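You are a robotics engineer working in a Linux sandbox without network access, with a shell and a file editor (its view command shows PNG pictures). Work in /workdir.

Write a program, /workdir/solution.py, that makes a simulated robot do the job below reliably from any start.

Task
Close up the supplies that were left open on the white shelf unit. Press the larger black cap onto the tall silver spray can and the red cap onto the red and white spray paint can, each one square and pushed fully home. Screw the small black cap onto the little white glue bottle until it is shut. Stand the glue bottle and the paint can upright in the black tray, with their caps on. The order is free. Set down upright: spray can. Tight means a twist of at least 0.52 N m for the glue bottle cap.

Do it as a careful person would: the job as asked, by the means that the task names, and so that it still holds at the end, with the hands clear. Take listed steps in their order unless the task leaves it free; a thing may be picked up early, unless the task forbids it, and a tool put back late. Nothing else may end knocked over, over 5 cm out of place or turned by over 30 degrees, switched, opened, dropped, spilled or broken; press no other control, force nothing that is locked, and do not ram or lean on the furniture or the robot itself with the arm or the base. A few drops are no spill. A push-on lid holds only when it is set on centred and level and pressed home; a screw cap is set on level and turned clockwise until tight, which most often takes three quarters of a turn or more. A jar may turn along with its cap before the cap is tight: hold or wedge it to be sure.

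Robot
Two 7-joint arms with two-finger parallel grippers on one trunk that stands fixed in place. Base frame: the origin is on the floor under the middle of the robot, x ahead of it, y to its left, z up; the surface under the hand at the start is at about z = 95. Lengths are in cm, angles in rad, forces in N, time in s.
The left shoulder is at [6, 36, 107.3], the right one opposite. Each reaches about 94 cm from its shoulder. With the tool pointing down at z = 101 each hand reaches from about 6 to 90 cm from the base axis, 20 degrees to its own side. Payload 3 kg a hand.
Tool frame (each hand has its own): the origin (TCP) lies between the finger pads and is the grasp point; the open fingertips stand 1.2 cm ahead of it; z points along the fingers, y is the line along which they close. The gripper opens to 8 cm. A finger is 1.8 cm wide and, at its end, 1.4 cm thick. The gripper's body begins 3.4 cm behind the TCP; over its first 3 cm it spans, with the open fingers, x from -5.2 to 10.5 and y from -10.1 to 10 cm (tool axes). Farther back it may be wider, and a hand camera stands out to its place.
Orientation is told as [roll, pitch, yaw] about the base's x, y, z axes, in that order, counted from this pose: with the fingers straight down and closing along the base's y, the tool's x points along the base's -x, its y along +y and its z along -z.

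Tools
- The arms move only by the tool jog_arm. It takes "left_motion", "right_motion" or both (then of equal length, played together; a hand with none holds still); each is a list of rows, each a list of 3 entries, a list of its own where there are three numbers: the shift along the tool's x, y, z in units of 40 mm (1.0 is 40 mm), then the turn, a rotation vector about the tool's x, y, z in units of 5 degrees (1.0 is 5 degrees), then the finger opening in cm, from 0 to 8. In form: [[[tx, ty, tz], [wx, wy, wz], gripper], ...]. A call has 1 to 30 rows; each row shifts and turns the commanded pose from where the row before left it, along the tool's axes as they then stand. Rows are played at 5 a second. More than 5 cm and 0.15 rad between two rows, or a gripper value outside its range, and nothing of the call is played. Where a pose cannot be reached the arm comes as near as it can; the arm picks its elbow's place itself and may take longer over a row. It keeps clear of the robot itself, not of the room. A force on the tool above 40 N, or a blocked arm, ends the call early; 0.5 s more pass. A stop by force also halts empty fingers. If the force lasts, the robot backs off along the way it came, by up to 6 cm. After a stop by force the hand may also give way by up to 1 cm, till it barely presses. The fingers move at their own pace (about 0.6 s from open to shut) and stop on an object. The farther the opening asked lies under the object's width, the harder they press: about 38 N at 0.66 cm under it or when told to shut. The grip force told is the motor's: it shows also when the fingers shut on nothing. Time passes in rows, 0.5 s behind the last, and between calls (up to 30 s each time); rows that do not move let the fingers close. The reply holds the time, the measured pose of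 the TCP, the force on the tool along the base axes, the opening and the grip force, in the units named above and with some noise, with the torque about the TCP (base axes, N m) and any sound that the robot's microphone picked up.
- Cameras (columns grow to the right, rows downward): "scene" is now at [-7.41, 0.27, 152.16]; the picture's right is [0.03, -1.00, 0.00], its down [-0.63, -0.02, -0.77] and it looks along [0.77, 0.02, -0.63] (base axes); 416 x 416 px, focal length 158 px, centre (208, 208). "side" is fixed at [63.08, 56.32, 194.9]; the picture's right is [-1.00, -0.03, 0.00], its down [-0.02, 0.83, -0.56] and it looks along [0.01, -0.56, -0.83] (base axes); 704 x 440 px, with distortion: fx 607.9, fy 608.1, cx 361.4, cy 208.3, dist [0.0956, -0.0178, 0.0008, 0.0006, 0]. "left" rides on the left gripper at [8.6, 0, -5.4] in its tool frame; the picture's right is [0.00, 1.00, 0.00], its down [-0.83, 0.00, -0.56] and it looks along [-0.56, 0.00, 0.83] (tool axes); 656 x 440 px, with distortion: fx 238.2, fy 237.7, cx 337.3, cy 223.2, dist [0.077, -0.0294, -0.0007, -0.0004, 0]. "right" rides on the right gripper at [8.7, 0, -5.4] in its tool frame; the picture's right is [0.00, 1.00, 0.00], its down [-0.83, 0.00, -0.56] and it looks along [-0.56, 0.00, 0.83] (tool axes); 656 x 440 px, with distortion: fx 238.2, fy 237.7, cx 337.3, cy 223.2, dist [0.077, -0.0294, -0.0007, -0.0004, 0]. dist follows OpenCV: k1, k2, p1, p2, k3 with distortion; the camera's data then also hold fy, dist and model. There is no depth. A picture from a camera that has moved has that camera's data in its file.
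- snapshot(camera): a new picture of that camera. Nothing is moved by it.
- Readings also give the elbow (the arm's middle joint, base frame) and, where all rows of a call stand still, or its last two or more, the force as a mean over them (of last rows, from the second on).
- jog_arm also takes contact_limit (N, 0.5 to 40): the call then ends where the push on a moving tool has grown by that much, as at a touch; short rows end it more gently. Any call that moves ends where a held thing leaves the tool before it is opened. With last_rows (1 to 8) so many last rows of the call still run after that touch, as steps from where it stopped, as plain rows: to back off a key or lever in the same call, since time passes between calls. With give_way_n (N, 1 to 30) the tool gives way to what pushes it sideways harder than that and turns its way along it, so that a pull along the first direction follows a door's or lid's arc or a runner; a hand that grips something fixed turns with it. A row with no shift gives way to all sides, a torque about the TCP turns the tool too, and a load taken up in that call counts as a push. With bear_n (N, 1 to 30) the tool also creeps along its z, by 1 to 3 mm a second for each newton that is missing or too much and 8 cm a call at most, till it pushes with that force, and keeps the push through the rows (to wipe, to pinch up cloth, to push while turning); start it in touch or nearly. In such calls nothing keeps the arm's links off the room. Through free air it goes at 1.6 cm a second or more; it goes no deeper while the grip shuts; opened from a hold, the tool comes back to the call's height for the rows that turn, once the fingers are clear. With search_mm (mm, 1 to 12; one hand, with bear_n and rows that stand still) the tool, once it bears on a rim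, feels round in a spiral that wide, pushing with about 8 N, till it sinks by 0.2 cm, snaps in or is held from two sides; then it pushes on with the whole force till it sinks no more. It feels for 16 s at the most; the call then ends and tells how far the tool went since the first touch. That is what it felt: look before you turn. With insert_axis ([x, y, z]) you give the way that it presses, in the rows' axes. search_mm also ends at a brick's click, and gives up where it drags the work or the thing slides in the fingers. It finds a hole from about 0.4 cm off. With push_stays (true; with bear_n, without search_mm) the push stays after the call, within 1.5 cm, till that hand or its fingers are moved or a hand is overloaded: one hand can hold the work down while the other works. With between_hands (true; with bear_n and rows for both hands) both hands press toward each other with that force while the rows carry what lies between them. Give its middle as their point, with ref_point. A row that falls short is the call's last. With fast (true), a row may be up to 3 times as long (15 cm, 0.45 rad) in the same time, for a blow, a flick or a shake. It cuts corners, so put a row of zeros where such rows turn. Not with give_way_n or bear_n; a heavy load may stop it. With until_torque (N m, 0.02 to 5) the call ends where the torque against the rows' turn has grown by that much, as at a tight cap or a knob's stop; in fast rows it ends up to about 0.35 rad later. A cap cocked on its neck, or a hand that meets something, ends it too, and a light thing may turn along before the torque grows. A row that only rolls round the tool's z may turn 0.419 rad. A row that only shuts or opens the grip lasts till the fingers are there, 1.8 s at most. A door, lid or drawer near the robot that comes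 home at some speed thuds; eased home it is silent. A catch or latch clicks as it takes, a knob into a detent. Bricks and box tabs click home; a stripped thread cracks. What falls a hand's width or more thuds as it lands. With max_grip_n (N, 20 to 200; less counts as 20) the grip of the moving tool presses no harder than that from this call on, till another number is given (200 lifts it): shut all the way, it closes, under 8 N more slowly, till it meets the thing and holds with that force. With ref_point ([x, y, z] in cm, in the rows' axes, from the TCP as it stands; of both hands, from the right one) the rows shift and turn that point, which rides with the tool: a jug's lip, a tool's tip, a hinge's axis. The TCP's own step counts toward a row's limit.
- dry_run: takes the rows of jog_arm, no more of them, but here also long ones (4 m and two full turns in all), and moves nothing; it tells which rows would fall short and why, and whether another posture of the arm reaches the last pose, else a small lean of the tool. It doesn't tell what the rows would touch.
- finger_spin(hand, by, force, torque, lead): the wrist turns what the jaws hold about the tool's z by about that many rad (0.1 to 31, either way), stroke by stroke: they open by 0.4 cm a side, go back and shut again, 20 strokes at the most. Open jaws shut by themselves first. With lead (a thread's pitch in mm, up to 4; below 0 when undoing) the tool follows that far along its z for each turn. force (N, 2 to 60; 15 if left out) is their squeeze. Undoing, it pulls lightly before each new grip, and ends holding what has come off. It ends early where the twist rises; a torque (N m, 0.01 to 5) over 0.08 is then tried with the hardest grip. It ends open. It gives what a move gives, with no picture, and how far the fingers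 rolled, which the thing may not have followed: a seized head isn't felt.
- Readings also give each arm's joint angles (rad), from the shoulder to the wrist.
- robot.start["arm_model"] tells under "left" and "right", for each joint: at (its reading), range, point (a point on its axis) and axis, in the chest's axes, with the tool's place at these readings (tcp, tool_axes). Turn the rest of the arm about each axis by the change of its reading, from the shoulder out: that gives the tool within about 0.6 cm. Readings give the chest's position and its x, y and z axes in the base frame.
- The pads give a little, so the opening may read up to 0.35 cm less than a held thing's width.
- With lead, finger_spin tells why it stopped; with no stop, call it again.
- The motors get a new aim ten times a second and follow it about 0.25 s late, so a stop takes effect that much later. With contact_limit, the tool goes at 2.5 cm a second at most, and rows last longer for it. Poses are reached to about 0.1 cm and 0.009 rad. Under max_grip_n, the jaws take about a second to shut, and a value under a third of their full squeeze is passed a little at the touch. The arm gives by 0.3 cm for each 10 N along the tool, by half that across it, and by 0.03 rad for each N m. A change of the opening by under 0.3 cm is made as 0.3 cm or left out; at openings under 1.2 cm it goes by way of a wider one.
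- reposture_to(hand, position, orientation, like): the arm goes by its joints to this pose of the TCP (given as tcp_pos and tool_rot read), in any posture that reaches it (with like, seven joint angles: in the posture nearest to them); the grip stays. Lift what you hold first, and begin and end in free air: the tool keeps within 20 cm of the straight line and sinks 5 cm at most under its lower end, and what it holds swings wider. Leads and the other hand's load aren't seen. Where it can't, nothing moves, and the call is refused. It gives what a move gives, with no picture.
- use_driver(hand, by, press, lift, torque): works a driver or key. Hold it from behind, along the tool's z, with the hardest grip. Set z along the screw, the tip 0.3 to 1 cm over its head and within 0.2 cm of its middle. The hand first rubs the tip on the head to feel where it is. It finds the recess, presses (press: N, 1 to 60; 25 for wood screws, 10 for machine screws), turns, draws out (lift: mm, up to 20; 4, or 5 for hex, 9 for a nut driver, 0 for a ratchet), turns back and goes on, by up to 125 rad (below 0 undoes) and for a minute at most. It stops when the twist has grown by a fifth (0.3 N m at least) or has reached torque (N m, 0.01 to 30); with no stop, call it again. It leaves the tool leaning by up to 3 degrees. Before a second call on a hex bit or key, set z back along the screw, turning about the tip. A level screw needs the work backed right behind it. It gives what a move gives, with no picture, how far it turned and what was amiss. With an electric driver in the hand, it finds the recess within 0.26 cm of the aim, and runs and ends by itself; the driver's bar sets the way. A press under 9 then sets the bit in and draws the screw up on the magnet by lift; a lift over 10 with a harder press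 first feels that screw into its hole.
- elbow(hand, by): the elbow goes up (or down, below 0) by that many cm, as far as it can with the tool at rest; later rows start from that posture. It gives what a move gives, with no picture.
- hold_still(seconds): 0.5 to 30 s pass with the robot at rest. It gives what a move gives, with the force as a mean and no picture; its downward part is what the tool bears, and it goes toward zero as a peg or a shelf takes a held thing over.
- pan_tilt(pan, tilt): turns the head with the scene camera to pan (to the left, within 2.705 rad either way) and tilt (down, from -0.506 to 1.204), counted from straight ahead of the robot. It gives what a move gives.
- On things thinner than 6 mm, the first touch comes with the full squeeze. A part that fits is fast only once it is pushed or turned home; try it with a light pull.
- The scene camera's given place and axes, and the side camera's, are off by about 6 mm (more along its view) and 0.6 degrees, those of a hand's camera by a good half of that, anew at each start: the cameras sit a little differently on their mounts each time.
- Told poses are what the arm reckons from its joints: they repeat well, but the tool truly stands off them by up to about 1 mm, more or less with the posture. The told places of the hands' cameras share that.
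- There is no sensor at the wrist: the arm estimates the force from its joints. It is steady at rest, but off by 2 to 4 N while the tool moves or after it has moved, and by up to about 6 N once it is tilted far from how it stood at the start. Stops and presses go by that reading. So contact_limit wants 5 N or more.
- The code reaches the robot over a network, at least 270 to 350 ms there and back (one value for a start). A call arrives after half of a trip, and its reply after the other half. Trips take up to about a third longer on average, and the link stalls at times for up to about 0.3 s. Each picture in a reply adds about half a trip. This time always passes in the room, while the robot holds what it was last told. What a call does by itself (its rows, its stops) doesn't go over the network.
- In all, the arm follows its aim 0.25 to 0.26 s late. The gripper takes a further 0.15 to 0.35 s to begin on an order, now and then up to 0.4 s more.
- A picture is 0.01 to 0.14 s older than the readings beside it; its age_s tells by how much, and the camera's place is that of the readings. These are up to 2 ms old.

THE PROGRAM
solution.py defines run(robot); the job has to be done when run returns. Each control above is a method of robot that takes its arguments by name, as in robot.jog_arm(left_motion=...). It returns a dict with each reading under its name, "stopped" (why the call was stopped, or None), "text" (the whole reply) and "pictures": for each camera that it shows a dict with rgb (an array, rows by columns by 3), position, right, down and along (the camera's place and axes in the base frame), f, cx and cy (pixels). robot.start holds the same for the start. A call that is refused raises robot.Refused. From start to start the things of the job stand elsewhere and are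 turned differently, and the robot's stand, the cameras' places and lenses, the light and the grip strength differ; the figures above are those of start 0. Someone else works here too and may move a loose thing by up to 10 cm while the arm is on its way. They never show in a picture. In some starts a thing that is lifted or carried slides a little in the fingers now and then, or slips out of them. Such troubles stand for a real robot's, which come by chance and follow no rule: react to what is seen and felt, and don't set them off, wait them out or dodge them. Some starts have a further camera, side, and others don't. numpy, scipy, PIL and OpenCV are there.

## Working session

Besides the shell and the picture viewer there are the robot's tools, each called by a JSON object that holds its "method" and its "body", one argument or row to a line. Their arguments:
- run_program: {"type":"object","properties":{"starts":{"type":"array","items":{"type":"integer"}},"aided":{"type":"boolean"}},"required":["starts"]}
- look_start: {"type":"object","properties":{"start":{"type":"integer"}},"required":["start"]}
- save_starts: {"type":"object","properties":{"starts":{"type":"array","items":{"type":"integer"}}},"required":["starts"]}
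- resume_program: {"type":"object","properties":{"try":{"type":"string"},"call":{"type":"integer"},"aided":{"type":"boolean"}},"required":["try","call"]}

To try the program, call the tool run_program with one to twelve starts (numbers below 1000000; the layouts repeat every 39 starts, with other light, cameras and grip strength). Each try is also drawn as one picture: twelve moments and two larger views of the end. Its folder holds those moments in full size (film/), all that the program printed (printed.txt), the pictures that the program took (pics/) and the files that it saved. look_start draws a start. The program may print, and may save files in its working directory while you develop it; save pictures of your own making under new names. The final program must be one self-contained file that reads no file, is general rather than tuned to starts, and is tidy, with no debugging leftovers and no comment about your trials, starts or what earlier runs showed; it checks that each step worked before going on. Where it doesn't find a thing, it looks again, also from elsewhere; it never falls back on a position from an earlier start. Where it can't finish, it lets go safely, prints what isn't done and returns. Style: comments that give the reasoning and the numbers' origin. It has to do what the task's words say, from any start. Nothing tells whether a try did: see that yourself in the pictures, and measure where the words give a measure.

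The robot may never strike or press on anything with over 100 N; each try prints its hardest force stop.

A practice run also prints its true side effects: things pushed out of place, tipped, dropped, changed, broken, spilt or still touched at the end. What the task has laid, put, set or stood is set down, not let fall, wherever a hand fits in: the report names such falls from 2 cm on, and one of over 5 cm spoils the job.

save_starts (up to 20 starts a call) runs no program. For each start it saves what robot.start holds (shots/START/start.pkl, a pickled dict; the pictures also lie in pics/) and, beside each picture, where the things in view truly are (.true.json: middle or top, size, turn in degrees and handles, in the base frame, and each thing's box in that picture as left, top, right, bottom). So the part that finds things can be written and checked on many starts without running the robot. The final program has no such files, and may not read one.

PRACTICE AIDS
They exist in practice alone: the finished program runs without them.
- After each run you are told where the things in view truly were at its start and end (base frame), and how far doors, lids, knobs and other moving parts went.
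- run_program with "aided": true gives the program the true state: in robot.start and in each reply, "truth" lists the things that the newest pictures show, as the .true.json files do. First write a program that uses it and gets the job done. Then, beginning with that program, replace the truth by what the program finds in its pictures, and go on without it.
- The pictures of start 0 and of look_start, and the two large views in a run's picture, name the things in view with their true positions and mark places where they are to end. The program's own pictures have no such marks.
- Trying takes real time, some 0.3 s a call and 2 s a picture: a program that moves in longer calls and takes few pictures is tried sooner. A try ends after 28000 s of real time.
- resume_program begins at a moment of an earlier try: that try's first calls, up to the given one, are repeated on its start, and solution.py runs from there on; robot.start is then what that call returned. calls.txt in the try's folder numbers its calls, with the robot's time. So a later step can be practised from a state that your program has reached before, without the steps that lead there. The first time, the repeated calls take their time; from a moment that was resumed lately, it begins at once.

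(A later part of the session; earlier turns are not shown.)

```bash
cd /workdir && cat src/h_job.py; cat src/dev_fault.py src/dev_log.py
```

```text
# ---------------------------------------------------------------------------------------------
# The job
# ---------------------------------------------------------------------------------------------

SEEN = 0.2                  # a thing that is there matches by 0.3 to 0.9, bare ground by under 0.15
VEIL = 30.0                 # the silver can with its cap, which is the tallest thing of the job
# The glue cap has 0.1 cm of play on the neck. Where it meets the rim instead, these places are tried.
DABS = [about_z(2 * np.pi * k / count) @ [radius, 0, 0] for radius, count in ((0, 1), (0.13, 6), (0.26, 12))
        for k in range(count)]
TIGHT = 0.68                # N m: the task's 0.52 and twice the noise of a torque reading
PATIENCE = 40               # steps before the job is given up; without mishaps it takes 9 to 13


class Job:
    def __init__(self, robot):
        self.body = Body(robot)
        self.first_views = [self.body.view(camera, robot.start) for camera in CAMERAS]
        self.world = World(Top(self.first_views))
        self.missing = {}           # things that have to be searched for
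        self.fallen = set()         # names of things that may be any way up
        self.errand = None          # the goals of a load that is only being moved aside or righted

    # ----- getting about -----

    def travel(self, hand, goal, veil=0.0):
        """Take the arm to a posture by a free way; False if there is none."""
        body, world, peer = self.body, self.world, other(hand)
        if abs(body.posture(hand) - goal).max() < 0.03:
            return True
        balls = body_balls(peer, body.posture(peer), tool_balls(body.width(peer), world.load[peer]))
        path = world.room(hand, balls=balls, veil=veil).route(body.posture(hand), goal, body.width(hand), world.load[hand])
        arrived = bool(path) and all(body.swing(hand, q) for start, end in zip(path, path[1:])
                                     for q in pieces(hand, start, end))
        if not arrived:
            world.shunned[hand].append(goal)
        self.check_holds()
        return arrived

    def park(self, hand, veil=0.0):
        return not self.world.load[hand] and self.travel(hand, self.world.parking[hand], veil)

    def rise(self, hand, height):
        """Go straight up by that much, if there is room."""
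        tcp, axes = self.body.pose(hand)
        q, reached = follow(hand, self.body.posture(hand), tcp + height * UP, axes)
        return reached and slack(q) > 0.1 and self.travel(hand, q)

    def visit(self, hand, stations, leg):
        """Go to the end of that leg of the best station that can be got to, and give the station."""
        for station in by_nearness(stations, self.body.posture(hand), leg)[:12]:
            if self.travel(hand, station.trails[leg][-1]):
                return station

    @contextlib.contextmanager
    def excursion(self, hand):
        """For work in touch with things: if it goes wrong, the hand first goes back where it came from."""
        start = self.body.pose(hand)
        try:
            yield
        except Surprise:
            if not self.world.load[hand] and not self.body.opening[hand]:
                self.body.fingers(hand, 8.0)
            self.body.glide(hand, *start)
            raise

    def check_holds(self):
        """A thin cap gives by up to 1 cm in the grip; fingers that are nearer still hold nothing."""
        for hand, load in self.world.load.items():
            if load and self.body.width(hand) < grip_width(load) - 1.5:
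                self.world.load[hand], self.missing[load.name] = None, load
                self.fallen.add(load.name)
                raise Surprise(f"the {load.name} has left the {hand} hand")

    def held(self, hand):
        """The hand's load in base axes."""
        (tcp, axes), load = self.body.pose(hand), self.world.load[hand]
        return load.at(tcp + axes @ load.foot, axes @ load.axes)

    def pose_for(self, hand, load, foot, axis=UP):
        """The pose nearest to the present one at which a load has that foot and that axis."""
        axes = self.body.pose(hand)[1]
        axes = turned(np.cross(axes @ load.axes[:, 2], axis)) @ axes
        return foot - axes @ load.foot, axes

    # ----- seeing -----

    def view(self, camera):
        view = self.body.view(camera)
        view.carried = [self.held(hand) for hand in HANDS if self.world.load[hand]]
        return view

    def around(self, name):
        return [thing for thing in self.world.things.values() if thing.name != name]

    def vantages(self, hand, along):
        """Postures from which a hand's camera sees the top around a point `along` its length: two
        aslant from either side and two from straight above, all higher than the tallest thing."""
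        top, load = self.world.top, self.world.load[hand]
        way = (top.middle + along * top.axes[:, 0] - SHOULDER[hand]) * [1, 1, 0]
        heading, distance = np.arctan2(way[1], way[0]), np.clip(np.linalg.norm(way) - 12, 45, 60)
        for ahead, aside, turn, lean in ((-4, -12, 50, 0), (8, 8, 180, -35), (-10, -8, 180, -35), (-4, 12, -50, 0)):
            tcp = SHOULDER[hand] * [1, 1, 0] + about_z(heading) @ [distance + ahead, aside, TOP + VEIL + 9]
            axes = tool_axes(heading + np.radians(turn), np.radians(lean))
            if load:
                tcp, axes = tcp + load.shape.height * UP, about_z(heading + np.radians(turn)) @ load.axes.T
            q = easiest(hand, tcp, axes)
            if q is not None:
                yield q

    def tour(self, along):
        """Pictures from the vantages of both hands, or of the one that is not free to get out of the way."""
        views = []
        for hand in [hand for hand in HANDS if self.world.load[hand]] or HANDS:
            self.park(other(hand), VEIL)
            views += [self.view(hand) for q in self.vantages(hand, along) if self.travel(hand, q, VEIL)]
            self.park(hand, VEIL)
        return views + [self.view("scene")]

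    def detect(self, views, least, tipped=False):
        """Search the pictures for the missing things."""
        for name in [name for name in SHAPES if name in self.missing]:
            found = search(self.missing[name], views, self.around(name), self.world.top, tipped and name != "tray")
            if found.match > least:
                self.world.things[name] = found
                del self.missing[name]

    def survey(self):
        """Find all things and correct the cameras. Before that is done the fits are poor, so a first
        search only serves the cameras and is repeated. If things are amiss, look from elsewhere."""
        world, views = self.world, self.first_views
        for along in (-38, -52, -15):
            views = views + self.tour(along)
            for least in (0.08, 0.25):
                world.things, self.missing = {}, {name: Thing(name, shape) for name, shape in SHAPES.items()}
                self.detect(views, least)
                round_things = [thing for thing in world.things.values() if thing.shape is not TRAY]
                self.body.mounts = calibrate([(view, thing, self.around(thing.name)) for view in views
                                              for thing in round_things], self.body.mounts)
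            if not self.missing:
                return

    def find_missing(self):
        """Look for things that have fallen or been moved, with the hands first lifted clear of them."""
        views = []
        for hand in HANDS:
            if self.body.pose(hand)[0][2] < TOP + VEIL:
                self.rise(hand, 10.0) or self.rise(hand, 5.0)
                views.append(self.view(hand))
        for along in (-38, -52, -15):
            if self.missing:
                views += self.tour(along)
                self.detect(views, 0.25, tipped=True)
        for name in self.fallen & SEATS.keys() & self.world.things.keys():
            self.world.things[name] = self.right_way_up(self.world.things[name], views)

    def right_way_up(self, thing, views):
        """A cap looks much the same either way up, so both are fitted. Gives the better."""
        fits = [fit(guess, views, self.around(thing.name), self.world.top) for guess in (thing, thing.flipped())]
        return max(fits, key=lambda found: found.merit)

    def confirm(self, name, view):
        """Measure a resting thing anew in a close picture, and see that no other thing in it has been
        moved. One picture can mislead, so what seems to be gone is searched for in earnest."""
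        world = self.world
        for thing in list(world.things.values()):
            others, wanted = self.around(thing.name), thing.name == name
            found = fit(thing, [view], others, world.top)
            if wanted or found.shown > 0.7 and found.match < SEEN:
                rival = search(thing, [view], others, world.top, near=thing.spot)
                moved = np.linalg.norm(rival.spot - found.spot) > 1.5 and rival.merit > max(1.3 * found.merit, 0.15)
                if moved or wanted and found.match < SEEN:
                    self.missing[thing.name] = world.things.pop(thing.name)
                    raise Surprise(f"the {thing.name} is not where it was")
            if wanted:
                world.things[name] = found
        if name in self.fallen and name in SEATS:
            before, world.things[name] = world.things[name], self.right_way_up(world.things[name], [view])
            if before.axes[:, 2] @ world.things[name].axes[:, 2] < 0:
                raise Surprise(f"the {name} is the other way round")
        return world.things.get(name)

    def gauge(self, hand, view):
        """Fit the load in a picture. It may have slid along its axis, and sit off the jaws' middle."""
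        load = self.held(hand)
        doubt = freedom([0.4 * load.axes[:, 2], 0.3 * self.body.pose(hand)[1][:, 1]])
        return fit(load, [view], self.around(load.name), self.world.top, doubt, 0.6)

    # ----- handling -----

    def take(self, carry):
        _, hand, load, pick, _ = carry
        body, world, name, before = self.body, self.world, load.name, pick.trails[0][-1]
        self.park(other(hand))
        body.fingers(hand, wide(load))
        if not (self.travel(hand, before) or self.park(hand) and self.travel(hand, before)):
            raise Surprise(f"there is no free way to the {name}")
        thing = self.confirm(name, self.view(hand))
        with self.excursion(hand):
            self.missing[name] = world.things.pop(name)     # until the fingers have it
            body.glide(hand, *self.pose_for(hand, load, thing.foot, thing.axes[:, 2]), contact_limit=12)
            # The thin push-on caps get the gentlest squeeze that the gripper has.
            width = body.fingers(hand, 0, 20 if name in ("red cap", "black cap") else 200)
            if not -1.3 < width - grip_width(load) < 0.5:
                raise Surprise(f"the fingers did not get the {name}")
        # The jaws centre what they take; across them it stays where it was.
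        tcp, axes = body.pose(hand)
        world.load[hand] = self.missing.pop(name).at((thing.foot - tcp) @ axes * [1, 0, 1], axes.T @ thing.axes)
        body.jog(hand, rise_from(thing.spot) * UP, pace=0.8)
        self.check_holds()

    def lower(self, hand, pose, past, enough):
        """Come down on a pose in steps of 0.25 cm, which add 4 N each once the load bears, until there
        is `enough(push)` or the hand is `past` the pose. Gives the push."""
        body, (tcp, axes) = self.body, pose
        # A load that has slid in the fingers arrives early.
        body.glide(hand, tcp + 1.4 * UP, axes, 0.05, contact_limit=12)
        # The force reading has an offset that depends on the way the arm last moved, so go down first.
        body.jog(hand, -0.4 * UP, rest=3)
        idle, push = body.reading(hand, "mean force")[2], 0.0
        for _ in range(22):
            miss = tcp - body.pose(hand)[0]
            if enough(push) or miss[2] > past:
                break
            # With the cap on its can the jaws may take hold in earnest; gently they slip at 22 N.
            grip = {"max_grip_n": 200} if push > 12 else {}
            body.jog(hand, [*(miss[:2] * 0.6 * (push < 3)), -0.25], rest=2, **grip)
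            push = body.reading(hand, "mean force")[2] - idle
        return push

    def let_go(self, hand, push, thing):
        """Take the push off, open, draw back along the fingers, and see that the thing is as it should be."""
        body, opening = self.body, wide(self.world.load[hand])
        if push > 4:
            body.jog(hand, GIVE * (push - 3) * UP)
        self.world.load[hand], self.world.things[thing.name] = None, thing
        body.fingers(hand, opening)
        body.jog(hand, -BACK * body.pose(hand)[1][:, 2])
        self.confirm(thing.name, self.view(hand))

    def set_down(self, hand, stations):
        """Rest the load on the spot of one of the stations; False if none can be got to."""
        load = self.world.load[hand]
        station = self.visit(hand, stations, 1)
        if station is None:
            return False
        self.confirm("tray" if in_the_tray(station.spot) else None, self.view(hand))
        goal = load.on(station.spot, links(hand, station.trails[0][0])["axes"] @ load.axes)
        with self.excursion(hand):
            push = self.lower(hand, self.pose_for(hand, load, goal.foot, goal.axes[:, 2]), 1.0, lambda push: push > 5)
            if push < 5:
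                raise Surprise(f"nothing took the weight of the {load.name}")
        self.let_go(hand, push, goal if goal.tilt else load.on(station.spot, np.eye(3)))
        return True

    def line_up(self, hand):
        """Bring the held cap just over its can or bottle, and measure both. Gives that can, or None
        if there is no way there or the cap does not sit right in the fingers."""
        body, world, cap = self.body, self.world, self.world.load[hand]
        if self.visit(hand, world.capping(hand, cap), 1) is None:
            return None
        can = self.confirm(SEATS[cap.name][0], self.view(hand))
        body.glide(hand, *self.pose_for(hand, cap, can.foot + (can.shape.height + 1.2) * UP))
        found, (tcp, axes) = self.gauge(hand, self.view(hand)), body.pose(hand)
        cap.foot[1] = (found.foot - tcp) @ axes[:, 1]
        return can if found.match > SEEN else None

    def press_cap(self, hand):
        """Press the held cap home, which it answers with a snap; False if it does not."""
        body, cap, can = self.body, self.world.load[hand], self.line_up(hand)
        if can is None:
            return False
        seat, snaps, above = SEATS[cap.name][1], body.snaps, body.pose(hand)
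        with self.excursion(hand):
            # More than 0.25 cm off centre the cap slips past its bead without resistance.
            for dab in DABS[:7]:
                # Push fits take up to 25 N, and the arm stops itself at 40 N.
                push = self.lower(hand, self.pose_for(hand, cap, can.foot + seat * UP + 1.7 * dab), 0.5,
< truncated lines 278-288 >
...the
        neck. A cap that has slid meets the rim higher up, which the first dab tells."""
        body, level, hover = self.body, tcp[2], 1.0
        for dab in DABS:
            body.glide(hand, np.array([*(tcp + dab)[:2], level + hover]), axes, 0.05, pace=0.6)
            body.jog(hand, -(hover + 0.45) * UP, pace=0.25)
            height = body.pose(hand)[0][2]
            if height < level - 0.25:
                return True
            body.jog(hand, (hover + 0.4) * UP)
            level, hover = height if hover > 0.5 else level, 0.3
        return False

    def start_thread(self, hand):
        """Set the glue cap on the neck, turn it into the thread and lift the bottle by it."""
        body, world = self.body, self.world
        cap, bottle = world.load[hand], self.line_up(hand)
        if bottle is None:
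            return False
        above = body.pose(hand)
        with self.excursion(hand):
            if not self.find_neck(hand, *self.pose_for(hand, cap, bottle.foot + BOTTLE.height * UP)):
                body.glide(hand, *above)
                return False
            body.jog(hand, rest=3, bear_n=12)
            body.jog(hand, turn=STROKE * UP, rest=2, bear_n=12)
        (tcp, axes), shape = body.pose(hand), BOTTLE.topped(BOTTLE_CAP, SEATS[cap.name][1])
        world.load[hand], world.started = Thing(bottle.name, shape, (bottle.foot - tcp) @ axes, axes.T), True
        del world.things[bottle.name]
        body.jog(hand, 4.5 * UP, pace=0.6)
        self.check_holds()
        view = self.view(hand)
        if self.gauge(hand, view).merit < fit(bottle, [view], self.around(bottle.name), world.top).merit:
            world.load[hand], world.things[bottle.name], world.started = cap, bottle, False
            raise Surprise("the glue cap has not caught the thread")
        return True

    def twist(self, hand):
        """The torque against a clockwise turn of the cap, as each of the two hands feels it."""
        return np.array([self.body.reading(hand, "torque")[2], -self.body.reading(other(hand), "torque")[2]])

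    def stroke(self, hand, wind_back):
        """One clockwise stroke on the cap of the bottle in the other hand; True if that made it tight."""
        body, idle, twists = self.body, [], []
        body.fingers(hand, wide(self.world.load[hand]))
        try:
            body.jog(hand, turn=-(STROKE + 0.1) * wind_back * UP)
            # The torque readings have offsets too, so they are first taken while turning with open jaws.
            for _ in range(3):
                body.jog(hand, turn=0.033 * UP, rest=2)
                idle.append(self.twist(hand))
        finally:
            body.fingers(hand, 0)
        while len(twists) < STROKE / 0.1:
            self.check_holds()
            body.jog(hand, turn=0.1 * UP, rest=2)
            twists.append(self.twist(hand) - np.mean(idle, 0))
            if len(twists) > 1 and np.mean(twists[-2:], 0).min() > TIGHT:
                return True
        return False

    def tighten(self, hand):
        """Hold the bottle in the other hand and turn the cap until both hands feel that it is tight."""
        body, world, helper = self.body, self.world, other(hand)
        self.park(helper)
        station = self.visit(hand, world.meeting(hand, world.load[hand]), 0)
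        if station is None:
            return False
        hold = body_grip(world.load[hand])
        body.fingers(helper, wide(hold))
        if not self.travel(helper, station.helper.trails[0][-1]):
            raise Surprise("there is no free way to the bottle for the second hand")
        bottle = self.held(hand)
        with self.excursion(helper):
            body.glide(helper, *self.pose_for(helper, hold, bottle.foot + 3.5 * (bottle.axes[:, 2] - UP)), 0.05)
            if abs(body.fingers(helper, 0) - grip_width(hold)) > 0.6:
                raise Surprise("the second hand did not get the bottle")
            # The thread is about one turn long, and five strokes make one and a half.
            world.tight = any(self.stroke(hand, wind_back=count > 0) for count in range(5))
        body.fingers(helper, wide(hold))
        body.jog(helper, -BACK * body.pose(helper)[1][:, 2])
        self.park(helper)
        return True

    # ----- the whole -----

    def put_aside(self, hand):
        """Stand the load on a free place, or else rest it as it is; False if there is no way."""
        world, held = self.world, self.held(hand)
        goals = world.free_goals(held, held.spot)
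        return any(self.set_down(hand, world.standing(hand, world.load[hand], [goal._replace(tilt=tilt) for goal in goals]))
                   for tilt in (0.0, np.pi / 2, np.pi))

    def deliver(self, hand):
        """Do with the hand's load what is to be done with it, or else put it down for a new grip."""
        world, load = self.world, self.world.load[hand]
        if self.errand:
            done = self.set_down(hand, world.standing(hand, load, self.errand))
        elif load.name == "glue cap":
            done = self.start_thread(hand)
        elif load.name in SEATS:
            done = self.press_cap(hand)
        elif load.name == "glue bottle" and not world.tight:
            done = self.tighten(hand)
        else:
            done = self.set_down(hand, world.stowing(hand, load))
        if not done and not self.put_aside(hand):
            raise Surprise(f"there is no place for the {load.name}")

    def undone(self):
        world = self.world
        loose = [*self.missing, *world.things, *(load.name for load in world.load.values() if load)]
        return ([f"the {name} was not found" for name in self.missing]
                + [f"the {cap} is not on" for cap in SEATS if cap in loose]
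                + ["the glue cap is not tight"] * (not world.tight)
                + [f"the {name} does not stand in the tray" for name in STOWED if not world.stowed(name)])

    def advance(self):
        """Do the next thing that there is to do; False if there is none, or none that can be done."""
        self.check_holds()
        if self.missing:
            self.find_missing()
        if self.missing or not self.undone():
            return False
        for hand in HANDS:
            if self.world.load[hand]:
                self.deliver(hand)
                return True
        carry, self.errand = self.world.plan()
        if carry:
            self.take(carry)
        return bool(carry)

    def work(self):
        self.survey()
        for _ in range(PATIENCE):
            try:
                if not self.advance():
                    break
            except Surprise as surprise:
                print("Looking again:", surprise)
                # Fingers that have lost their load take a moment to shut, and the load to come to rest.
                self.body.call("hold_still", seconds=1.5)

    def withdraw(self):
        """Leave nothing in the hands, and take them out of the way."""
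        for hand in HANDS:
            with contextlib.suppress(Surprise):
                if self.world.load[hand]:
                    self.put_aside(hand)
        for hand in HANDS:
            with contextlib.suppress(Surprise):
                self.park(hand, VEIL * bool(self.missing))


def run(robot):
    job = Job(robot)
    try:
        job.work()
    except Surprise as surprise:
        print("Stopped:", surprise)
    job.withdraw()
    left = job.undone()
    print("Not done: " + "; ".join(left) if left else "Done.")

# ---- development fault injection ----
_FAULTS={45.42: ['invert:red cap', 'move:silver can'], 40.39: ['invert:black cap', 'move:paint can'], 46.78: ['invert:glue cap', 'move:tray'], 45.56: ['topple:paint can', 'move:glue bottle'], 45.17: ['topple:glue bottle', 'move:black cap'], 31.85: ['drop:glue cap', 'drop:red cap']}
_adv=Job.advance
def _forget(self,n):
    self.world.load={h:(None if l and l.name==n else l) for h,l in self.world.load.items()}
    if n in self.world.things: self.missing[n]=self.world.things.pop(n)
    self.fallen.add(n)
def _tumble(self,n,tilt,leans):
    w=self.world; t=w.things[n]
    goals=[g._replace(tilt=tilt) for g in w.free_goals(t,t.spot)]
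    c=w.carry(n,lambda h,l:w.standing(h,l,goals),np.radians(leans))
    if not c: _w('FAULT impossible',n,tilt); return
    self.errand=goals; self.take(c); self.deliver(c.hand); self.errand=None
def _advance(self):
    if not hasattr(self,'faults'): self.faults=list(_FAULTS.get(round(float(self.body.robot.start['left_tcp_pos'][0]),2),[])); self.rng=np.random.default_rng(int(self.body.robot.start['left_tcp_pos'][1]*100)%1000)
    w=self.world; b=self.body
    for f in list(self.faults):
        kind,n=f.split(':'); h=next((h for h in HANDS if w.load[h] and w.load[h].name==n),None)
        if kind in('lay','invert') and n in w.things and not any(w.load.values()) and not self.missing and not any(t.tilt for t in w.things.values()):
            self.faults.remove(f); _w('FAULT',f)
            with contextlib.suppress(Surprise): _tumble(self,n,np.pi/2,[30,-50,-60,40])
            if kind=='invert':
                if self.missing: self.fallen.add(n); self.find_missing()
                with contextlib.suppress(Surprise): _tumble(self,n,np.radians(168) if n=='glue cap' else np.pi,[125,120,130,215,210,220])
            _forget(self,n); _w('FAULT done'); break
        if kind in('drop','topple') and h and not self.errand and (n!='glue bottle' or w.started):
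            self.faults.remove(f); _w('FAULT',f)
            b.jog(h,(4 if kind=='drop' else -1)*UP,turn=(0,self.rng.choice([-1,1])*(.15 if kind=='drop' else .4),0)); b.fingers(h,8.); self.missing[n]=w.load[h]; _forget(self,n); break
        if kind=='move' and n in w.things and not self.missing and (any(l and (SEATS.get(l.name,[0])[0]==n or n=='tray' and l.name=='paint can') for l in w.load.values()) or n in SEATS):
            self.faults.remove(f); t=w.things[n]
            for _ in range(50):
                a=self.rng.uniform(0,6.3); g=t.at(t.foot+self.rng.uniform(2.5,9)*np.array([np.cos(a),np.sin(a),0]))
                if n=='tray' or w.crowding(g.foot[None],g,w.things.values())[0]>2: break
            w.things[n]=g; _w('FAULT',f,_r(g.foot-t.foot,1))
    return _adv(self)
Job.advance=_advance


# ---- development logging ----
import pickle as _pk, time as _tm, traceback as _tb, sys as _sys
_MAP={'hair spray can':'silver can','hair spray cap':'black cap','spray can':'paint can','lid':'red cap','glue bottle':'glue bottle','glue bottle cap':'glue cap','black tray':'tray'}
_F=None; _LOG=[]; _TRUTH={}; _JOB=[]; _N=[0]
def _w(*a): print(*a,file=_F,flush=True)
def _r(x,n=2): return np.round(np.asarray(x,float),n).tolist()
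_call=Body.call
def _c(self,control,**kw):
    _N[0]+=1; stop=None
    try: r=_call(self,control,**kw)
    except Refusal as e: _w(f'#{_N[0]} REFUSED',e); raise
    except Surprise as e: r=self.readings; stop=e
    hand=kw.get('hand') or next((h for h in HANDS if h+'_motion' in kw),None)
    ch=[]
    for t in r.get('truth',[]):
        n=_MAP.get(t['name'])
        if n:
            o=_TRUTH.get(n); hh=[h for h in HANDS if _JOB and _JOB[0].world.load[h] and (_JOB[0].world.load[h].name==n)]
            if hh:
                p,R=self.pose(hh[0]); t['rel']=(np.array(t['centre'])-p)@R
                if not o or 'rel' not in o or np.linalg.norm(t['rel']-o['rel'])>.24: ch.append(f"<{n} in hand {_r(t['rel'])}t{t['tilt']}>")
                else: t['rel']=o['rel']
            elif o and (np.linalg.norm(np.subtract(o['centre'],t['centre']))>.35 or abs(o['tilt']-t['tilt'])>2) and not (n=='glue cap' and _JOB[0].world.started) and not (n=='red cap' and any(l and l.name=='paint can' for l in _JOB[0].world.load.values())): ch.append(f"<{n} {o['centre']}->{t['centre']}t{t['tilt']}>")
            _TRUTH[n]=t; t['at']=_N[0]
    if control=='snapshot':
        _w(f"#{_N[0]} snap {kw['camera']}",*ch)
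        w=_JOB[0].world if _JOB else None
        _LOG.append(dict(n=_N[0],camera=kw['camera'],picture=r['pictures'][kw['camera']],truth=r.get('truth'),q={h:self.posture(h) for h in HANDS},w={h:self.width(h) for h in HANDS},pose={h:self.pose(h) for h in HANDS},mounts=self.mounts.copy(),where=[f.name for f in _tb.extract_stack()[-6:-2]],
            things={t.name:(t.foot.copy(),t.axes.copy(),t.shape.height) for t in _JOB[0].around('')+[_JOB[0].held(h) for h in HANDS if w.load[h]]} if w else {}))
    elif hand:
        F=r.get(hand+'_mean force',r[hand+'_ft_force'])
        _w(f"#{_N[0]} {control[:3]} {hand[0]} t{r['time']} p{r[hand+'_tcp_pos']} F{_r(F,1)} Tz{r[hand+'_torque'][2]},{r[other(hand)+'_torque'][2]} w{r[hand+'_grip_width']},{r[hand+'_gripper_force']}",*([f"HEARD {r['heard']}"] if r.get('heard') else []),*([f"STOP {r['stopped']}"] if stop else []),*ch)
    if stop: raise stop
    return r
Body.call=_c
def _err(t):
    n=t.name; T=_TRUTH.get(n)
    if not T: return ''
    h=SHAPES[n].height if n!='silver can' else 26.3
    return f"err{_r((t.foot+t.axes[:,2]*h/2-T['centre'])*10,1)}mm tilt{np.degrees(np.arccos(min(1,t.axes[2,2]))):.1f}/{T['tilt']}"+('' if T.get('at')==_N[0] else ' (old)')
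_fit=fit
def fit(*a,**k):
    f=_fit(*a,**k)
    who=_sys._getframe(1).f_code.co_name
    if who!='search' and (who!='confirm' or _sys._getframe(1).f_locals['wanted'] or f.shown>.7 and f.match<.25): _w(f"   FIT {who} {f.name} m{f.match:.2f} s{f.shown:.2f} moved{_r((f.foot-a[0].foot)*10,1)} {_err(f)}")
    return f
def _trace(cls,name):
    f=getattr(cls,name)
    def g(self,*a,**k):
        if name=='take': c=a[0]; _w(f"== take {c.load.name} {c.hand} lean{np.degrees(np.arctan2(-c.load.axes[0,2],-c.load.axes[2,2])):.0f} cost{c.cost:.1f} to{_r(c.place.spot,1)}")
        else: _w('==',name,*[x for x in a if isinstance(x,str)])
        try: r=f(self,*a,**k)
        except Surprise as e:
            if not hasattr(e,'seen'): e.seen=1; _w('!! SURPRISE',e)
            raise
        if name in('survey','detect'):
            for t in self.world.things.values(): _w(f"   {t.name} {_r(t.foot[:2],1)} m{getattr(t,'match',0):.2f} s{getattr(t,'shown',0):.1f} {_err(t)}")
        if r is False: _w('!! SURPRISE false',name)
        return r
    setattr(cls,name,g)
for _n in 'survey take set_down press_cap start_thread tighten lower let_go recover find_missing review'.split():
    if hasattr(Job,_n): _trace(Job,_n)
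_init=Job.__init__
def _i(self,robot): _init(self,robot); _JOB[:]=[self]
Job.__init__=_i
_run=run
def run(robot):
    global _F
    _F=open('log.txt','w'); t=_tm.time(); _N[0]=0; _LOG.clear(); _TRUTH.clear(); _JOB.clear()
    for x in robot.start.get('truth',[]):
        if x['name'] in _MAP: _TRUTH[_MAP[x['name']]]=x
    try: _run(robot)
    except Exception: _w(_tb.format_exc()); print(_tb.format_exc()[-150:])
    finally:
        _w(f'real {_tm.time()-t:.0f}s cpu {_tm.process_time():.0f}s'); _pk.dump(dict(start=robot.start,snaps=_LOG,top=(_JOB[0].world.top.middle,_JOB[0].world.top.axes) if _JOB else None),open('log.pkl','wb'))
```

```bash
cd /workdir && sed -n 270,292p src/h_job.py; ls runs | tail -20; cat dev/sum.py dev/show.py dev/rl.py
```

```text
        if can is None:
            return False
        seat, snaps, above = SEATS[cap.name][1], body.snaps, body.pose(hand)
        with self.excursion(hand):
            # More than 0.25 cm off centre the cap slips past its bead without resistance.
            for dab in DABS[:7]:
                # Push fits take up to 25 N, and the arm stops itself at 40 N.
                push = self.lower(hand, self.pose_for(hand, cap, can.foot + seat * UP + 1.7 * dab), 0.5,
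                                  lambda push: push > (20 if body.snaps > snaps else 30))
                if body.snaps > snaps or push > 30:
                    break
        if body.snaps == snaps:
            body.glide(hand, *above)
            return False
        self.let_go(hand, push, Thing(can.name, can.shape.topped(cap.shape, seat), can.foot))
        return True

    def find_neck(self, hand, tcp, axes):
        """Dab the glue cap about the pose in which it would bear on the rim, until it sinks over the
        neck. A cap that has slid meets the rim higher up, which the first dab tells."""
        body, level, hover = self.body, tcp[2], 1.0
        for dab in DABS:
            body.glide(hand, np.array([*(tcp + dab)[:2], level + hover]), axes, 0.05, pace=0.6)
018_start22
019_start22
020_start10
020_start11
020_start12
020_start13
020_start15
020_start2
020_start22
020_start3
020_start5
020_start6
020_start7
020_start9
021_start10
021_start12
021_start3
021_start5
021_start6
021_start7
import sys,glob,re
for d in sorted(glob.glob(f'/workdir/runs/{sys.argv[1]}*/log.txt'),key=lambda s:int(re.search(r'start(\d+)',s)[1])):
    L=open(d).read().split('\n'); out=[]; step=''; seen=set()
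    for l in L:
        n=l.split(' ')[0]
        if l.startswith('== '):
            if l.split()[1] not in('lower','let_go'): step=l[3:]
            if l.startswith('== take'): seen=set()
            continue
        if 'SURPRISE' in l: out.append('!'+l[11:80])
        if 'REFUSED' in l: out.append(n+' refused')
        if 'FAULT' in l: out.append(l)
        if 'Error' in l: out.append(l[:80])
        if 'STOP' in l: out.append(n+' '+l[l.index('STOP'):][:60])
        h=re.search(r"HEARD ([a-z ]+)",l)
        if h and 'snap' not in h[1]: out.append(n+' '+h[1])
        for m in re.findall(r'<([^>]*?(?:->[^>]*)?)>',l):
            if 'in hand' in m:
                k=m.split(' in hand')[0]
                if k in seen: out.append(f'{n}[{step[:9]}] {m}')
                seen.add(k)
            else:
                v=re.findall(r'\[([^\]]*)\]',m); a,b=[[float(x) for x in s.split(',')] for s in v]; dist=sum((x-y)**2 for x,y in zip(a,b))**.5
                if dist>.6 or not m.endswith('t0'): out.append(f'{n}[{step[:9]}] {m}')
        f=re.match(r'\s+FIT confirm (.*?) m([\d.]+)',l)
        if f and float(f[2])<.36: out.append(f'low {f[1]} {f[2]} [{step[:9]}]')
    print(re.search(r'start(\d+)',d)[1],'|',' ; '.join(out).replace(', ',',')[:int(sys.argv[2]) if len(sys.argv)>2 else 900],'|',L[-2][:30])
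# usage: show.py RUN name n1,n2,.. [half]  -> crops round the true thing
from rl import *
V,top=loadrun(sys.argv[1]); name=sys.argv[2]; ims=[]; H=int(sys.argv[4]) if len(sys.argv)>4 else 60
for n in map(int,sys.argv[3].split(',')):
    v=V[n]; t=v.truth.get(name)
    if not t: continue
    c=v.project(np.array([t['centre']],float))[0]; h=max(H//3,int(5/v.pixel_size(np.array(t['centre']))))
    im=cv2.getRectSubPix(v.rgb,(2*h,2*h),tuple(map(float,c))); im=cv2.resize(im,(300,300),interpolation=cv2.INTER_CUBIC)
    im=(255*(im/255.)**.7).astype(np.uint8); cv2.putText(im,f"{n} t{t['tilt']}",(4,16),0,.55,(255,255,0),1); ims.append(im)
mont(ims,4,'/workdir/v/m.png')
import pickle,sys,time,glob
from lib import *
from mont import mont
from data import draw
MAP={'hair spray can':'silver can','hair spray cap':'black cap','spray can':'paint can','lid':'red cap','glue bottle':'glue bottle','glue bottle cap':'glue cap','black tray':'tray'}
def loadrun(run):
    D=pickle.load(open(f'/workdir/runs/{run}/log.pkl','rb')); V={}
    top=Top.__new__(Top); top.middle,top.axes=D['top']
    st=D['start']
    snaps=[dict(n=-k,camera=c,picture=st['pictures'][c],truth=st.get('truth'),q={h:np.array(st[h+'_joint angles']) for h in HANDS},w={h:8 for h in HANDS},mounts=np.zeros((3,6)),things={},where=['start']) for k,c in enumerate(CAMERAS)]+D['snaps']
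    for s in snaps:
        B=np.concatenate([body_balls(h,s['q'][h],gripper_balls(s['w'][h])) for h in HANDS])
        v=View(s['camera'],s['picture'],B); v.remount(s['mounts']); v.s=s; v.truth={MAP[t['name']]:t for t in s['truth'] or [] if t['name'] in MAP}; V[s['n']]=v
    return V,top
def true_thing(v,n):
    t=v.truth[n]; h=SHAPES[n].height if n!='silver can' else 26.3
    f=np.array(t['centre'])-h/2*UP
    if abs(f[2]-95)<.08: f[2]=95
    return Thing(n,SHAPES[n]).at(f,about_z(np.radians(t['yaw'])) if n=='tray' else None)
def believed(v,n):
    f,a,h=v.s['things'][n]; sh=SHAPES[n]
    for cap,(can,seat) in SEATS.items():
        if can==n and h>sh.height+.1: sh=sh.topped(SHAPES[cap],seat)
    return Thing(n,sh).at(f,a)
```

```bash
cd /workdir && python3 dev/sum.py 021_start3 3500; python3 dev/sum.py 021_start7 2500;  python3 dev/sum.py 021_start10 2500
```

```text
3 | FAULT drop:red cap ; #36[take red ] red cap in hand [11.52,-0.67,10.7]t180 ; ! the red cap is the other way round ; ! false set_down ; ! false set_down ; ! false set_down ; #83[set_down ] red cap in hand [0.65,-0.11,0.91]t180 ; ! false set_down ; ! false set_down ; ! false set_down ; ! false set_down ; ! false set_down ; ! false set_down ; ! false set_down ; ! false set_down ; ! false set_down ; ! false set_down ; ! false set_down ; ! false set_down ; ! false set_down ; ! false set_down ; ! false set_down ; ! false set_down ; ! false set_down ; ! false set_down ; ! false set_down ; ! false set_down ; ! false set_down ; #220 STOP stopped in row 2 (left hand): the force on the tool cha ; ! stopped in row 2 (left hand): the force on the tool changed by as mu ; ! false set_down ; ! false set_down ; ! false set_down ; #224 STOP stopped in row 2 (left hand): the force on the tool cha ; ! stopped in row 2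 (left hand): the force on the tool changed by as mu ; ! false set_down ; ! false set_down ; ! false set_down ; #228 STOP stopped in row 2 (left hand): the force on the tool cha ; ! stopped in row 2 (left hand): the force on the tool changed by as mu ; ! false set_down ; ! false set_down ; ! false set_down ; #232 STOP stopped in row 2 (left hand): the force on the tool cha ; ! stopped in row 2 (left hand): the force on the tool changed by as mu ; ! false set_down ; ! false set_down ; ! false set_down ; #236 STOP stopped in row 2 (left hand): the force on the tool cha ; ! stopped in row 2 (left hand): the force on the tool changed by as mu ; ! false set_down ; ! false set_down ; ! false set_down ; #240 STOP stopped in row 2 (left hand): the force on the tool cha ; ! stopped in row 2 (left hand): the force on the tool changed by as mu ; ! false set_down ; ! false set_down ; ! false set_down ; #244 STOP stopped in row 2 (left hand): the force on the tool cha ; ! stopped in row 2 (left hand): the force on the tool changed by as mu ; ! false set_down ; ! false set_down ; ! false set_down ; #248[set_down ] red cap in hand [1.5,-0.09,2.35]t180 ; #253[set_down ] red cap in hand [1.11,-0.11,1.93]t180 ; #255[set_down ] red cap in hand [0.84,-0.03,1.6]t180 ; #257[set_down ] red cap in hand [0.55,-0.04,1.2]t180 ; ! false set_down ; ! false set_down ; ! false set_down ; ! false set_down ; ! false set_down ; ! false set_down ; ! false set_down ; ! false set_down ; ! false set_down ; ! false set_down ; ! false set_down ; ! false set_down ; ! false set_down ; ! false set_down ; ! false set_down ; ! false set_down ; ! false set_down ; ! false set_down ; ! false set_down ; ! false set_down ; ! false set_down ; ! false set_down ; ! false set_down | real 1729s cpu 234s
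7 | FAULT invert:black cap ; ! false set_down ; #36[set_down ] black cap in hand [1.7,-1.12,3.56]t10 ; #37 STOP stopped in row 1 (right hand): the held thing left the  ; #37[set_down ] black cap in hand [2.38,-1.51,3.62]t0 ; ! stopped in row 1 (right hand): the held thing left the tool; the com ; KeyError: 'black cap' | real 245s cpu 46s
10 | FAULT invert:glue cap ; ! false set_down ; FAULT impossible glue cap 2.9321531433504737 ; FAULT done | real 402s cpu 77s
```

```bash
cd /workdir && grep -v "^#.* jog" runs/021_start3/log.txt | cut -c1-220 | sed -n 1,100p
```

```text
== survey
#1 rep r t2.8 p[29.98, -48.03, 138.04] F[-0.2, 0.1, 0.0] Tz-0.07,-0.05 w7.99,0.1
#2 rep l t5.0 p[44.94, -5.92, 133.94] F[2.5, -0.2, -0.8] Tz0.12,0.08 w7.99,0.1
#3 snap left
#4 rep l t8.8 p[51.82, -4.9, 131.5] F[1.3, 0.2, 1.2] Tz-0.03,0.01 w7.99,0.1
#5 rep l t11.3 p[57.81, -2.83, 130.56] F[-0.4, 1.5, -0.2] Tz0.02,-0.15 w7.99,0.0
#6 rep l t13.8 p[62.8, 0.13, 131.29] F[-1.2, 1.4, -0.2] Tz-0.07,0.0 w7.99,0.1
#7 rep l t16.3 p[66.27, 3.53, 134.01] F[-1.4, 0.5, 0.0] Tz0.06,-0.02 w7.99,0.1
#8 snap left
#9 rep l t20.3 p[53.21, -4.31, 129.09] F[0.4, 1.5, 0.9] Tz0.21,-0.16 w7.99,0.1
#10 rep l t22.5 p[42.33, 0.78, 134.02] F[-0.1, 0.8, -1.0] Tz0.1,-0.02 w7.99,0.0
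#11 snap left
#12 rep l t27.6 p[58.66, 13.73, 134.0] F[-0.4, -0.7, 0.4] Tz-0.01,-0.13 w7.99,0.1
#13 snap left
#14 rep l t31.3 p[29.95, 47.99, 137.96] F[0.6, 0.0, -0.7] Tz0.13,-0.04 w7.99,0.0
#15 rep r t35.1 p[56.24, -23.41, 133.99] F[1.1, 0.6, 0.4] Tz-0.03,0.14 w7.99,0.0
#16 snap right
#17 rep r t40.2 p[57.62, -0.17, 133.94] F[-1.6, 1.6, -0.6] Tz-0.15,-0.03 w7.99,0.1
#18 snap right
#19 rep r t44.2 p[49.06, -22.53, 134.03] F[-0.9, 0.8, 0.2] Tz0.01,0.05 w7.99,0.0
#20 snap right
#21 rep r t49.2 p[49.49, -18.33, 135.25] F[-0.4, 1.3, 0.5] Tz-0.06,0.14 w7.99,0.0
#22 rep r t51.8 p[48.93, -13.19, 135.67] F[0.1, 0.9, -0.1] Tz-0.11,0.09 w7.99,0.1
#23 rep r t54.3 p[47.54, -7.58, 135.25] F[0.1, 0.6, 0.0] Tz-0.03,0.01 w7.99,0.1
#24 rep r t56.7 p[45.19, -2.05, 134.06] F[0.5, 1.2, -0.5] Tz-0.09,0.23 w7.99,0.1
#25 snap right
#26 rep r t61.4 p[30.01, -47.9, 138.04] F[-0.1, 1.5, 0.0] Tz-0.07,0.1 w7.99,0.1
#27 snap scene
   red cap [44.0, 4.5] m0.79 s12.0 err[-1.0, -0.3, -0.2]mm tilt0.0/0 (old)
   black cap [58.8, 19.3] m0.55 s12.0 err[-0.7, 0.2, 0.0]mm tilt0.0/0 (old)
   paint can [36.1, -3.5] m0.51 s11.1 err[-0.0, -0.0, 0.5]mm tilt0.0/0
   tray [78.5, 2.7] m0.68 s11.2 err[-0.9, 0.7, 0.0]mm tilt0.0/0
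   silver can [51.9, 9.7] m0.65 s11.7 err[-0.5, 0.0, 0.5]mm tilt0.0/0
   glue bottle [69.6, -33.6] m0.51 s11.3 err[0.5, 0.9, 0.6]mm tilt0.0/0
   glue cap [51.1, -8.3] m0.78 s10.8 err[-0.0, 0.4, 0.1]mm tilt0.0/0 (old)
== take red cap left lean-0 cost2.1 to[36.1, -3.5, 109.7]
#29 rep l t97.5 p[28.89, -1.27, 126.35] F[0.7, 2.2, 1.0] Tz0.1,-0.06 w7.99,0.0
#30 rep l t99.4 p[44.0, 4.51, 106.42] F[-0.6, 1.3, 0.6] Tz0.16,-0.07 w7.99,0.1
#31 snap left
   FIT confirm red cap m0.60 s1.00 moved[1.1, -1.0, 0.0] err[0.2, -1.4, -0.2]mm tilt0.0/0
FAULT drop:red cap
== find_missing
#37 rep l t114.7 p[34.64, -0.78, 124.45] F[1.3, -0.5, -1.4] Tz0.1,-0.13 w7.95,0.0
#38 rep l t116.1 p[44.1, 4.35, 116.44] F[-0.3, -0.7, -0.6] Tz0.07,-0.11 w7.95,0.1
#39 snap left
#40 rep l t120.9 p[45.55, -1.73, 125.9] F[-0.6, 2.8, -2.3] Tz0.16,-0.13 w7.95,0.0
#41 rep l t123.5 p[44.89, -5.94, 134.0] F[0.0, 1.2, 0.6] Tz0.08,0.05 w7.95,0.1
#42 snap left
#43 rep l t127.4 p[51.9, -4.94, 131.41] F[1.3, 1.6, 0.6] Tz0.14,0.07 w7.95,0.2
#44 rep l t130.0 p[58.07, -2.86, 130.21] F[-0.4, 2.2, 0.9] Tz0.12,-0.04 w7.95,0.1
#45 rep l t132.5 p[62.94, 0.1, 131.03] F[-1.3, 1.7, 0.6] Tz0.08,-0.02 w7.95,0.0
#46 rep l t135.0 p[66.21, 3.54, 133.96] F[-0.5, -0.1, -0.9] Tz0.19,-0.06 w7.95,0.0
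#47 snap left
#48 rep l t139.9 p[53.18, -4.22, 129.37] F[0.4, 0.4, -0.5] Tz0.11,-0.14 w7.95,0.1
#49 rep l t142.1 p[42.26, 0.74, 134.0] F[-0.9, 1.7, 1.1] Tz0.07,-0.11 w7.95,0.0
#50 snap left
#51 rep l t147.4 p[58.69, 13.71, 133.99] F[-1.3, -1.0, -0.2] Tz0.08,0.01 w7.95,0.1
#52 snap left
#53 rep l t151.5 p[29.98, 48.03, 138.01] F[1.1, 0.0, 0.3] Tz0.02,-0.08 w7.95,0.0
#54 rep r t154.9 p[56.27, -23.27, 133.97] F[0.5, 1.0, 0.2] Tz-0.03,0.12 w7.99,0.0
#55 snap right
#56 rep r t160.6 p[57.65, 0.01, 133.98] F[-0.7, 0.3, 1.1] Tz-0.12,0.19 w7.99,0.0
#57 snap right
#58 rep r t164.3 p[49.09, -22.47, 133.98] F[-1.2, 1.2, 0.5] Tz-0.13,0.15 w7.99,0.0
#59 snap right
#60 rep r t170.3 p[49.47, -18.28, 135.25] F[-1.4, 0.6, 0.0] Tz-0.12,0.11 w7.99,0.1
#61 rep r t172.8 p[48.87, -13.15, 135.65] F[0.2, 0.7, -0.2] Tz0.14,0.17 w7.99,0.1
#62 rep r t175.4 p[47.51, -7.56, 135.18] F[0.4, 0.7, -0.1] Tz-0.04,0.05 w7.99,0.0
#63 rep r t178.0 p[45.13, -1.98, 134.09] F[0.7, 1.5, 0.0] Tz-0.11,0.1 w7.99,0.1
#64 snap right
#65 rep r t183.1 p[29.98, -47.94, 138.01] F[0.6, 0.8, -0.4] Tz0.09,0.17 w7.99,0.1
#66 snap scene
   FIT right_way_up red cap m0.59 s7.84 moved[0.1, 0.1, 0.0] err[-0.9, 2.4, -0.2]mm tilt0.0/180 (old)
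   FIT right_way_up red cap m0.50 s7.95 moved[0.3, -2.8, 0.0] err[-0.8, -0.5, -0.2]mm tilt180.0/180 (old)
== take red cap left lean15 cost1.6 to[36.1, -3.5, 109.7]
#68 rep l t205.9 p[47.35, 19.26, 106.14] F[-0.2, 0.6, 0.2] Tz0.11,-0.09 w7.95,0.1
#69 snap left
   FIT confirm red cap m0.50 s1.00 moved[0.2, -5.2, 0.0] err[-0.7, -2.8, -0.2]mm tilt0.0/180
   FIT right_way_up red cap m0.50 s1.00 moved[0.0, -0.0, 0.0] err[-0.7, -2.8, -0.2]mm tilt0.0/180
   FIT right_way_up red cap m0.69 s1.00 moved[0.9, 1.9, 0.0] err[0.2, -0.9, -0.2]mm tilt180.0/180
!! SURPRISE the red cap is the other way round
== take red cap left lean-140 cost6.4 to[67.4, 32.5, 95.0]
#72 rep l t223.5 p[49.49, 21.47, 104.52] F[-1.4, 2.6, 0.0] Tz0.34,-0.13 w7.95,0.0
#73 snap left
   FIT confirm red cap m0.57 s1.00 moved[-0.6, -1.1, 0.0] err[-0.4, -2.0, -0.2]mm tilt180.0/180
   FIT right_way_up red cap m0.56 s1.00 moved[-0.0, 0.0, 0.0] err[-0.4, -2.0, -0.2]mm tilt180.0/180
   FIT right_way_up red cap m0.39 s1.00 moved[-1.9, -3.4, 0.0] err[-2.3, -5.4, -0.2]mm tilt0.0/180
== set_down left
!! SURPRISE false set_down
== set_down left
!! SURPRISE false set_down
== set_down left
!! SURPRISE false set_down
== set_down left
#77 rep l t235.6 p[55.08, 28.94, 107.79] F[-0.5, 1.1, 0.0] Tz0.25,-0.12 w5.94,17.9
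#78 rep l t237.3 p[67.45, 32.84, 102.37] F[-1.7, 2.2, -1.7] Tz0.19,0.09 w5.94,17.3
#79 snap left
== lower left
== let_go left
#93 snap left
```

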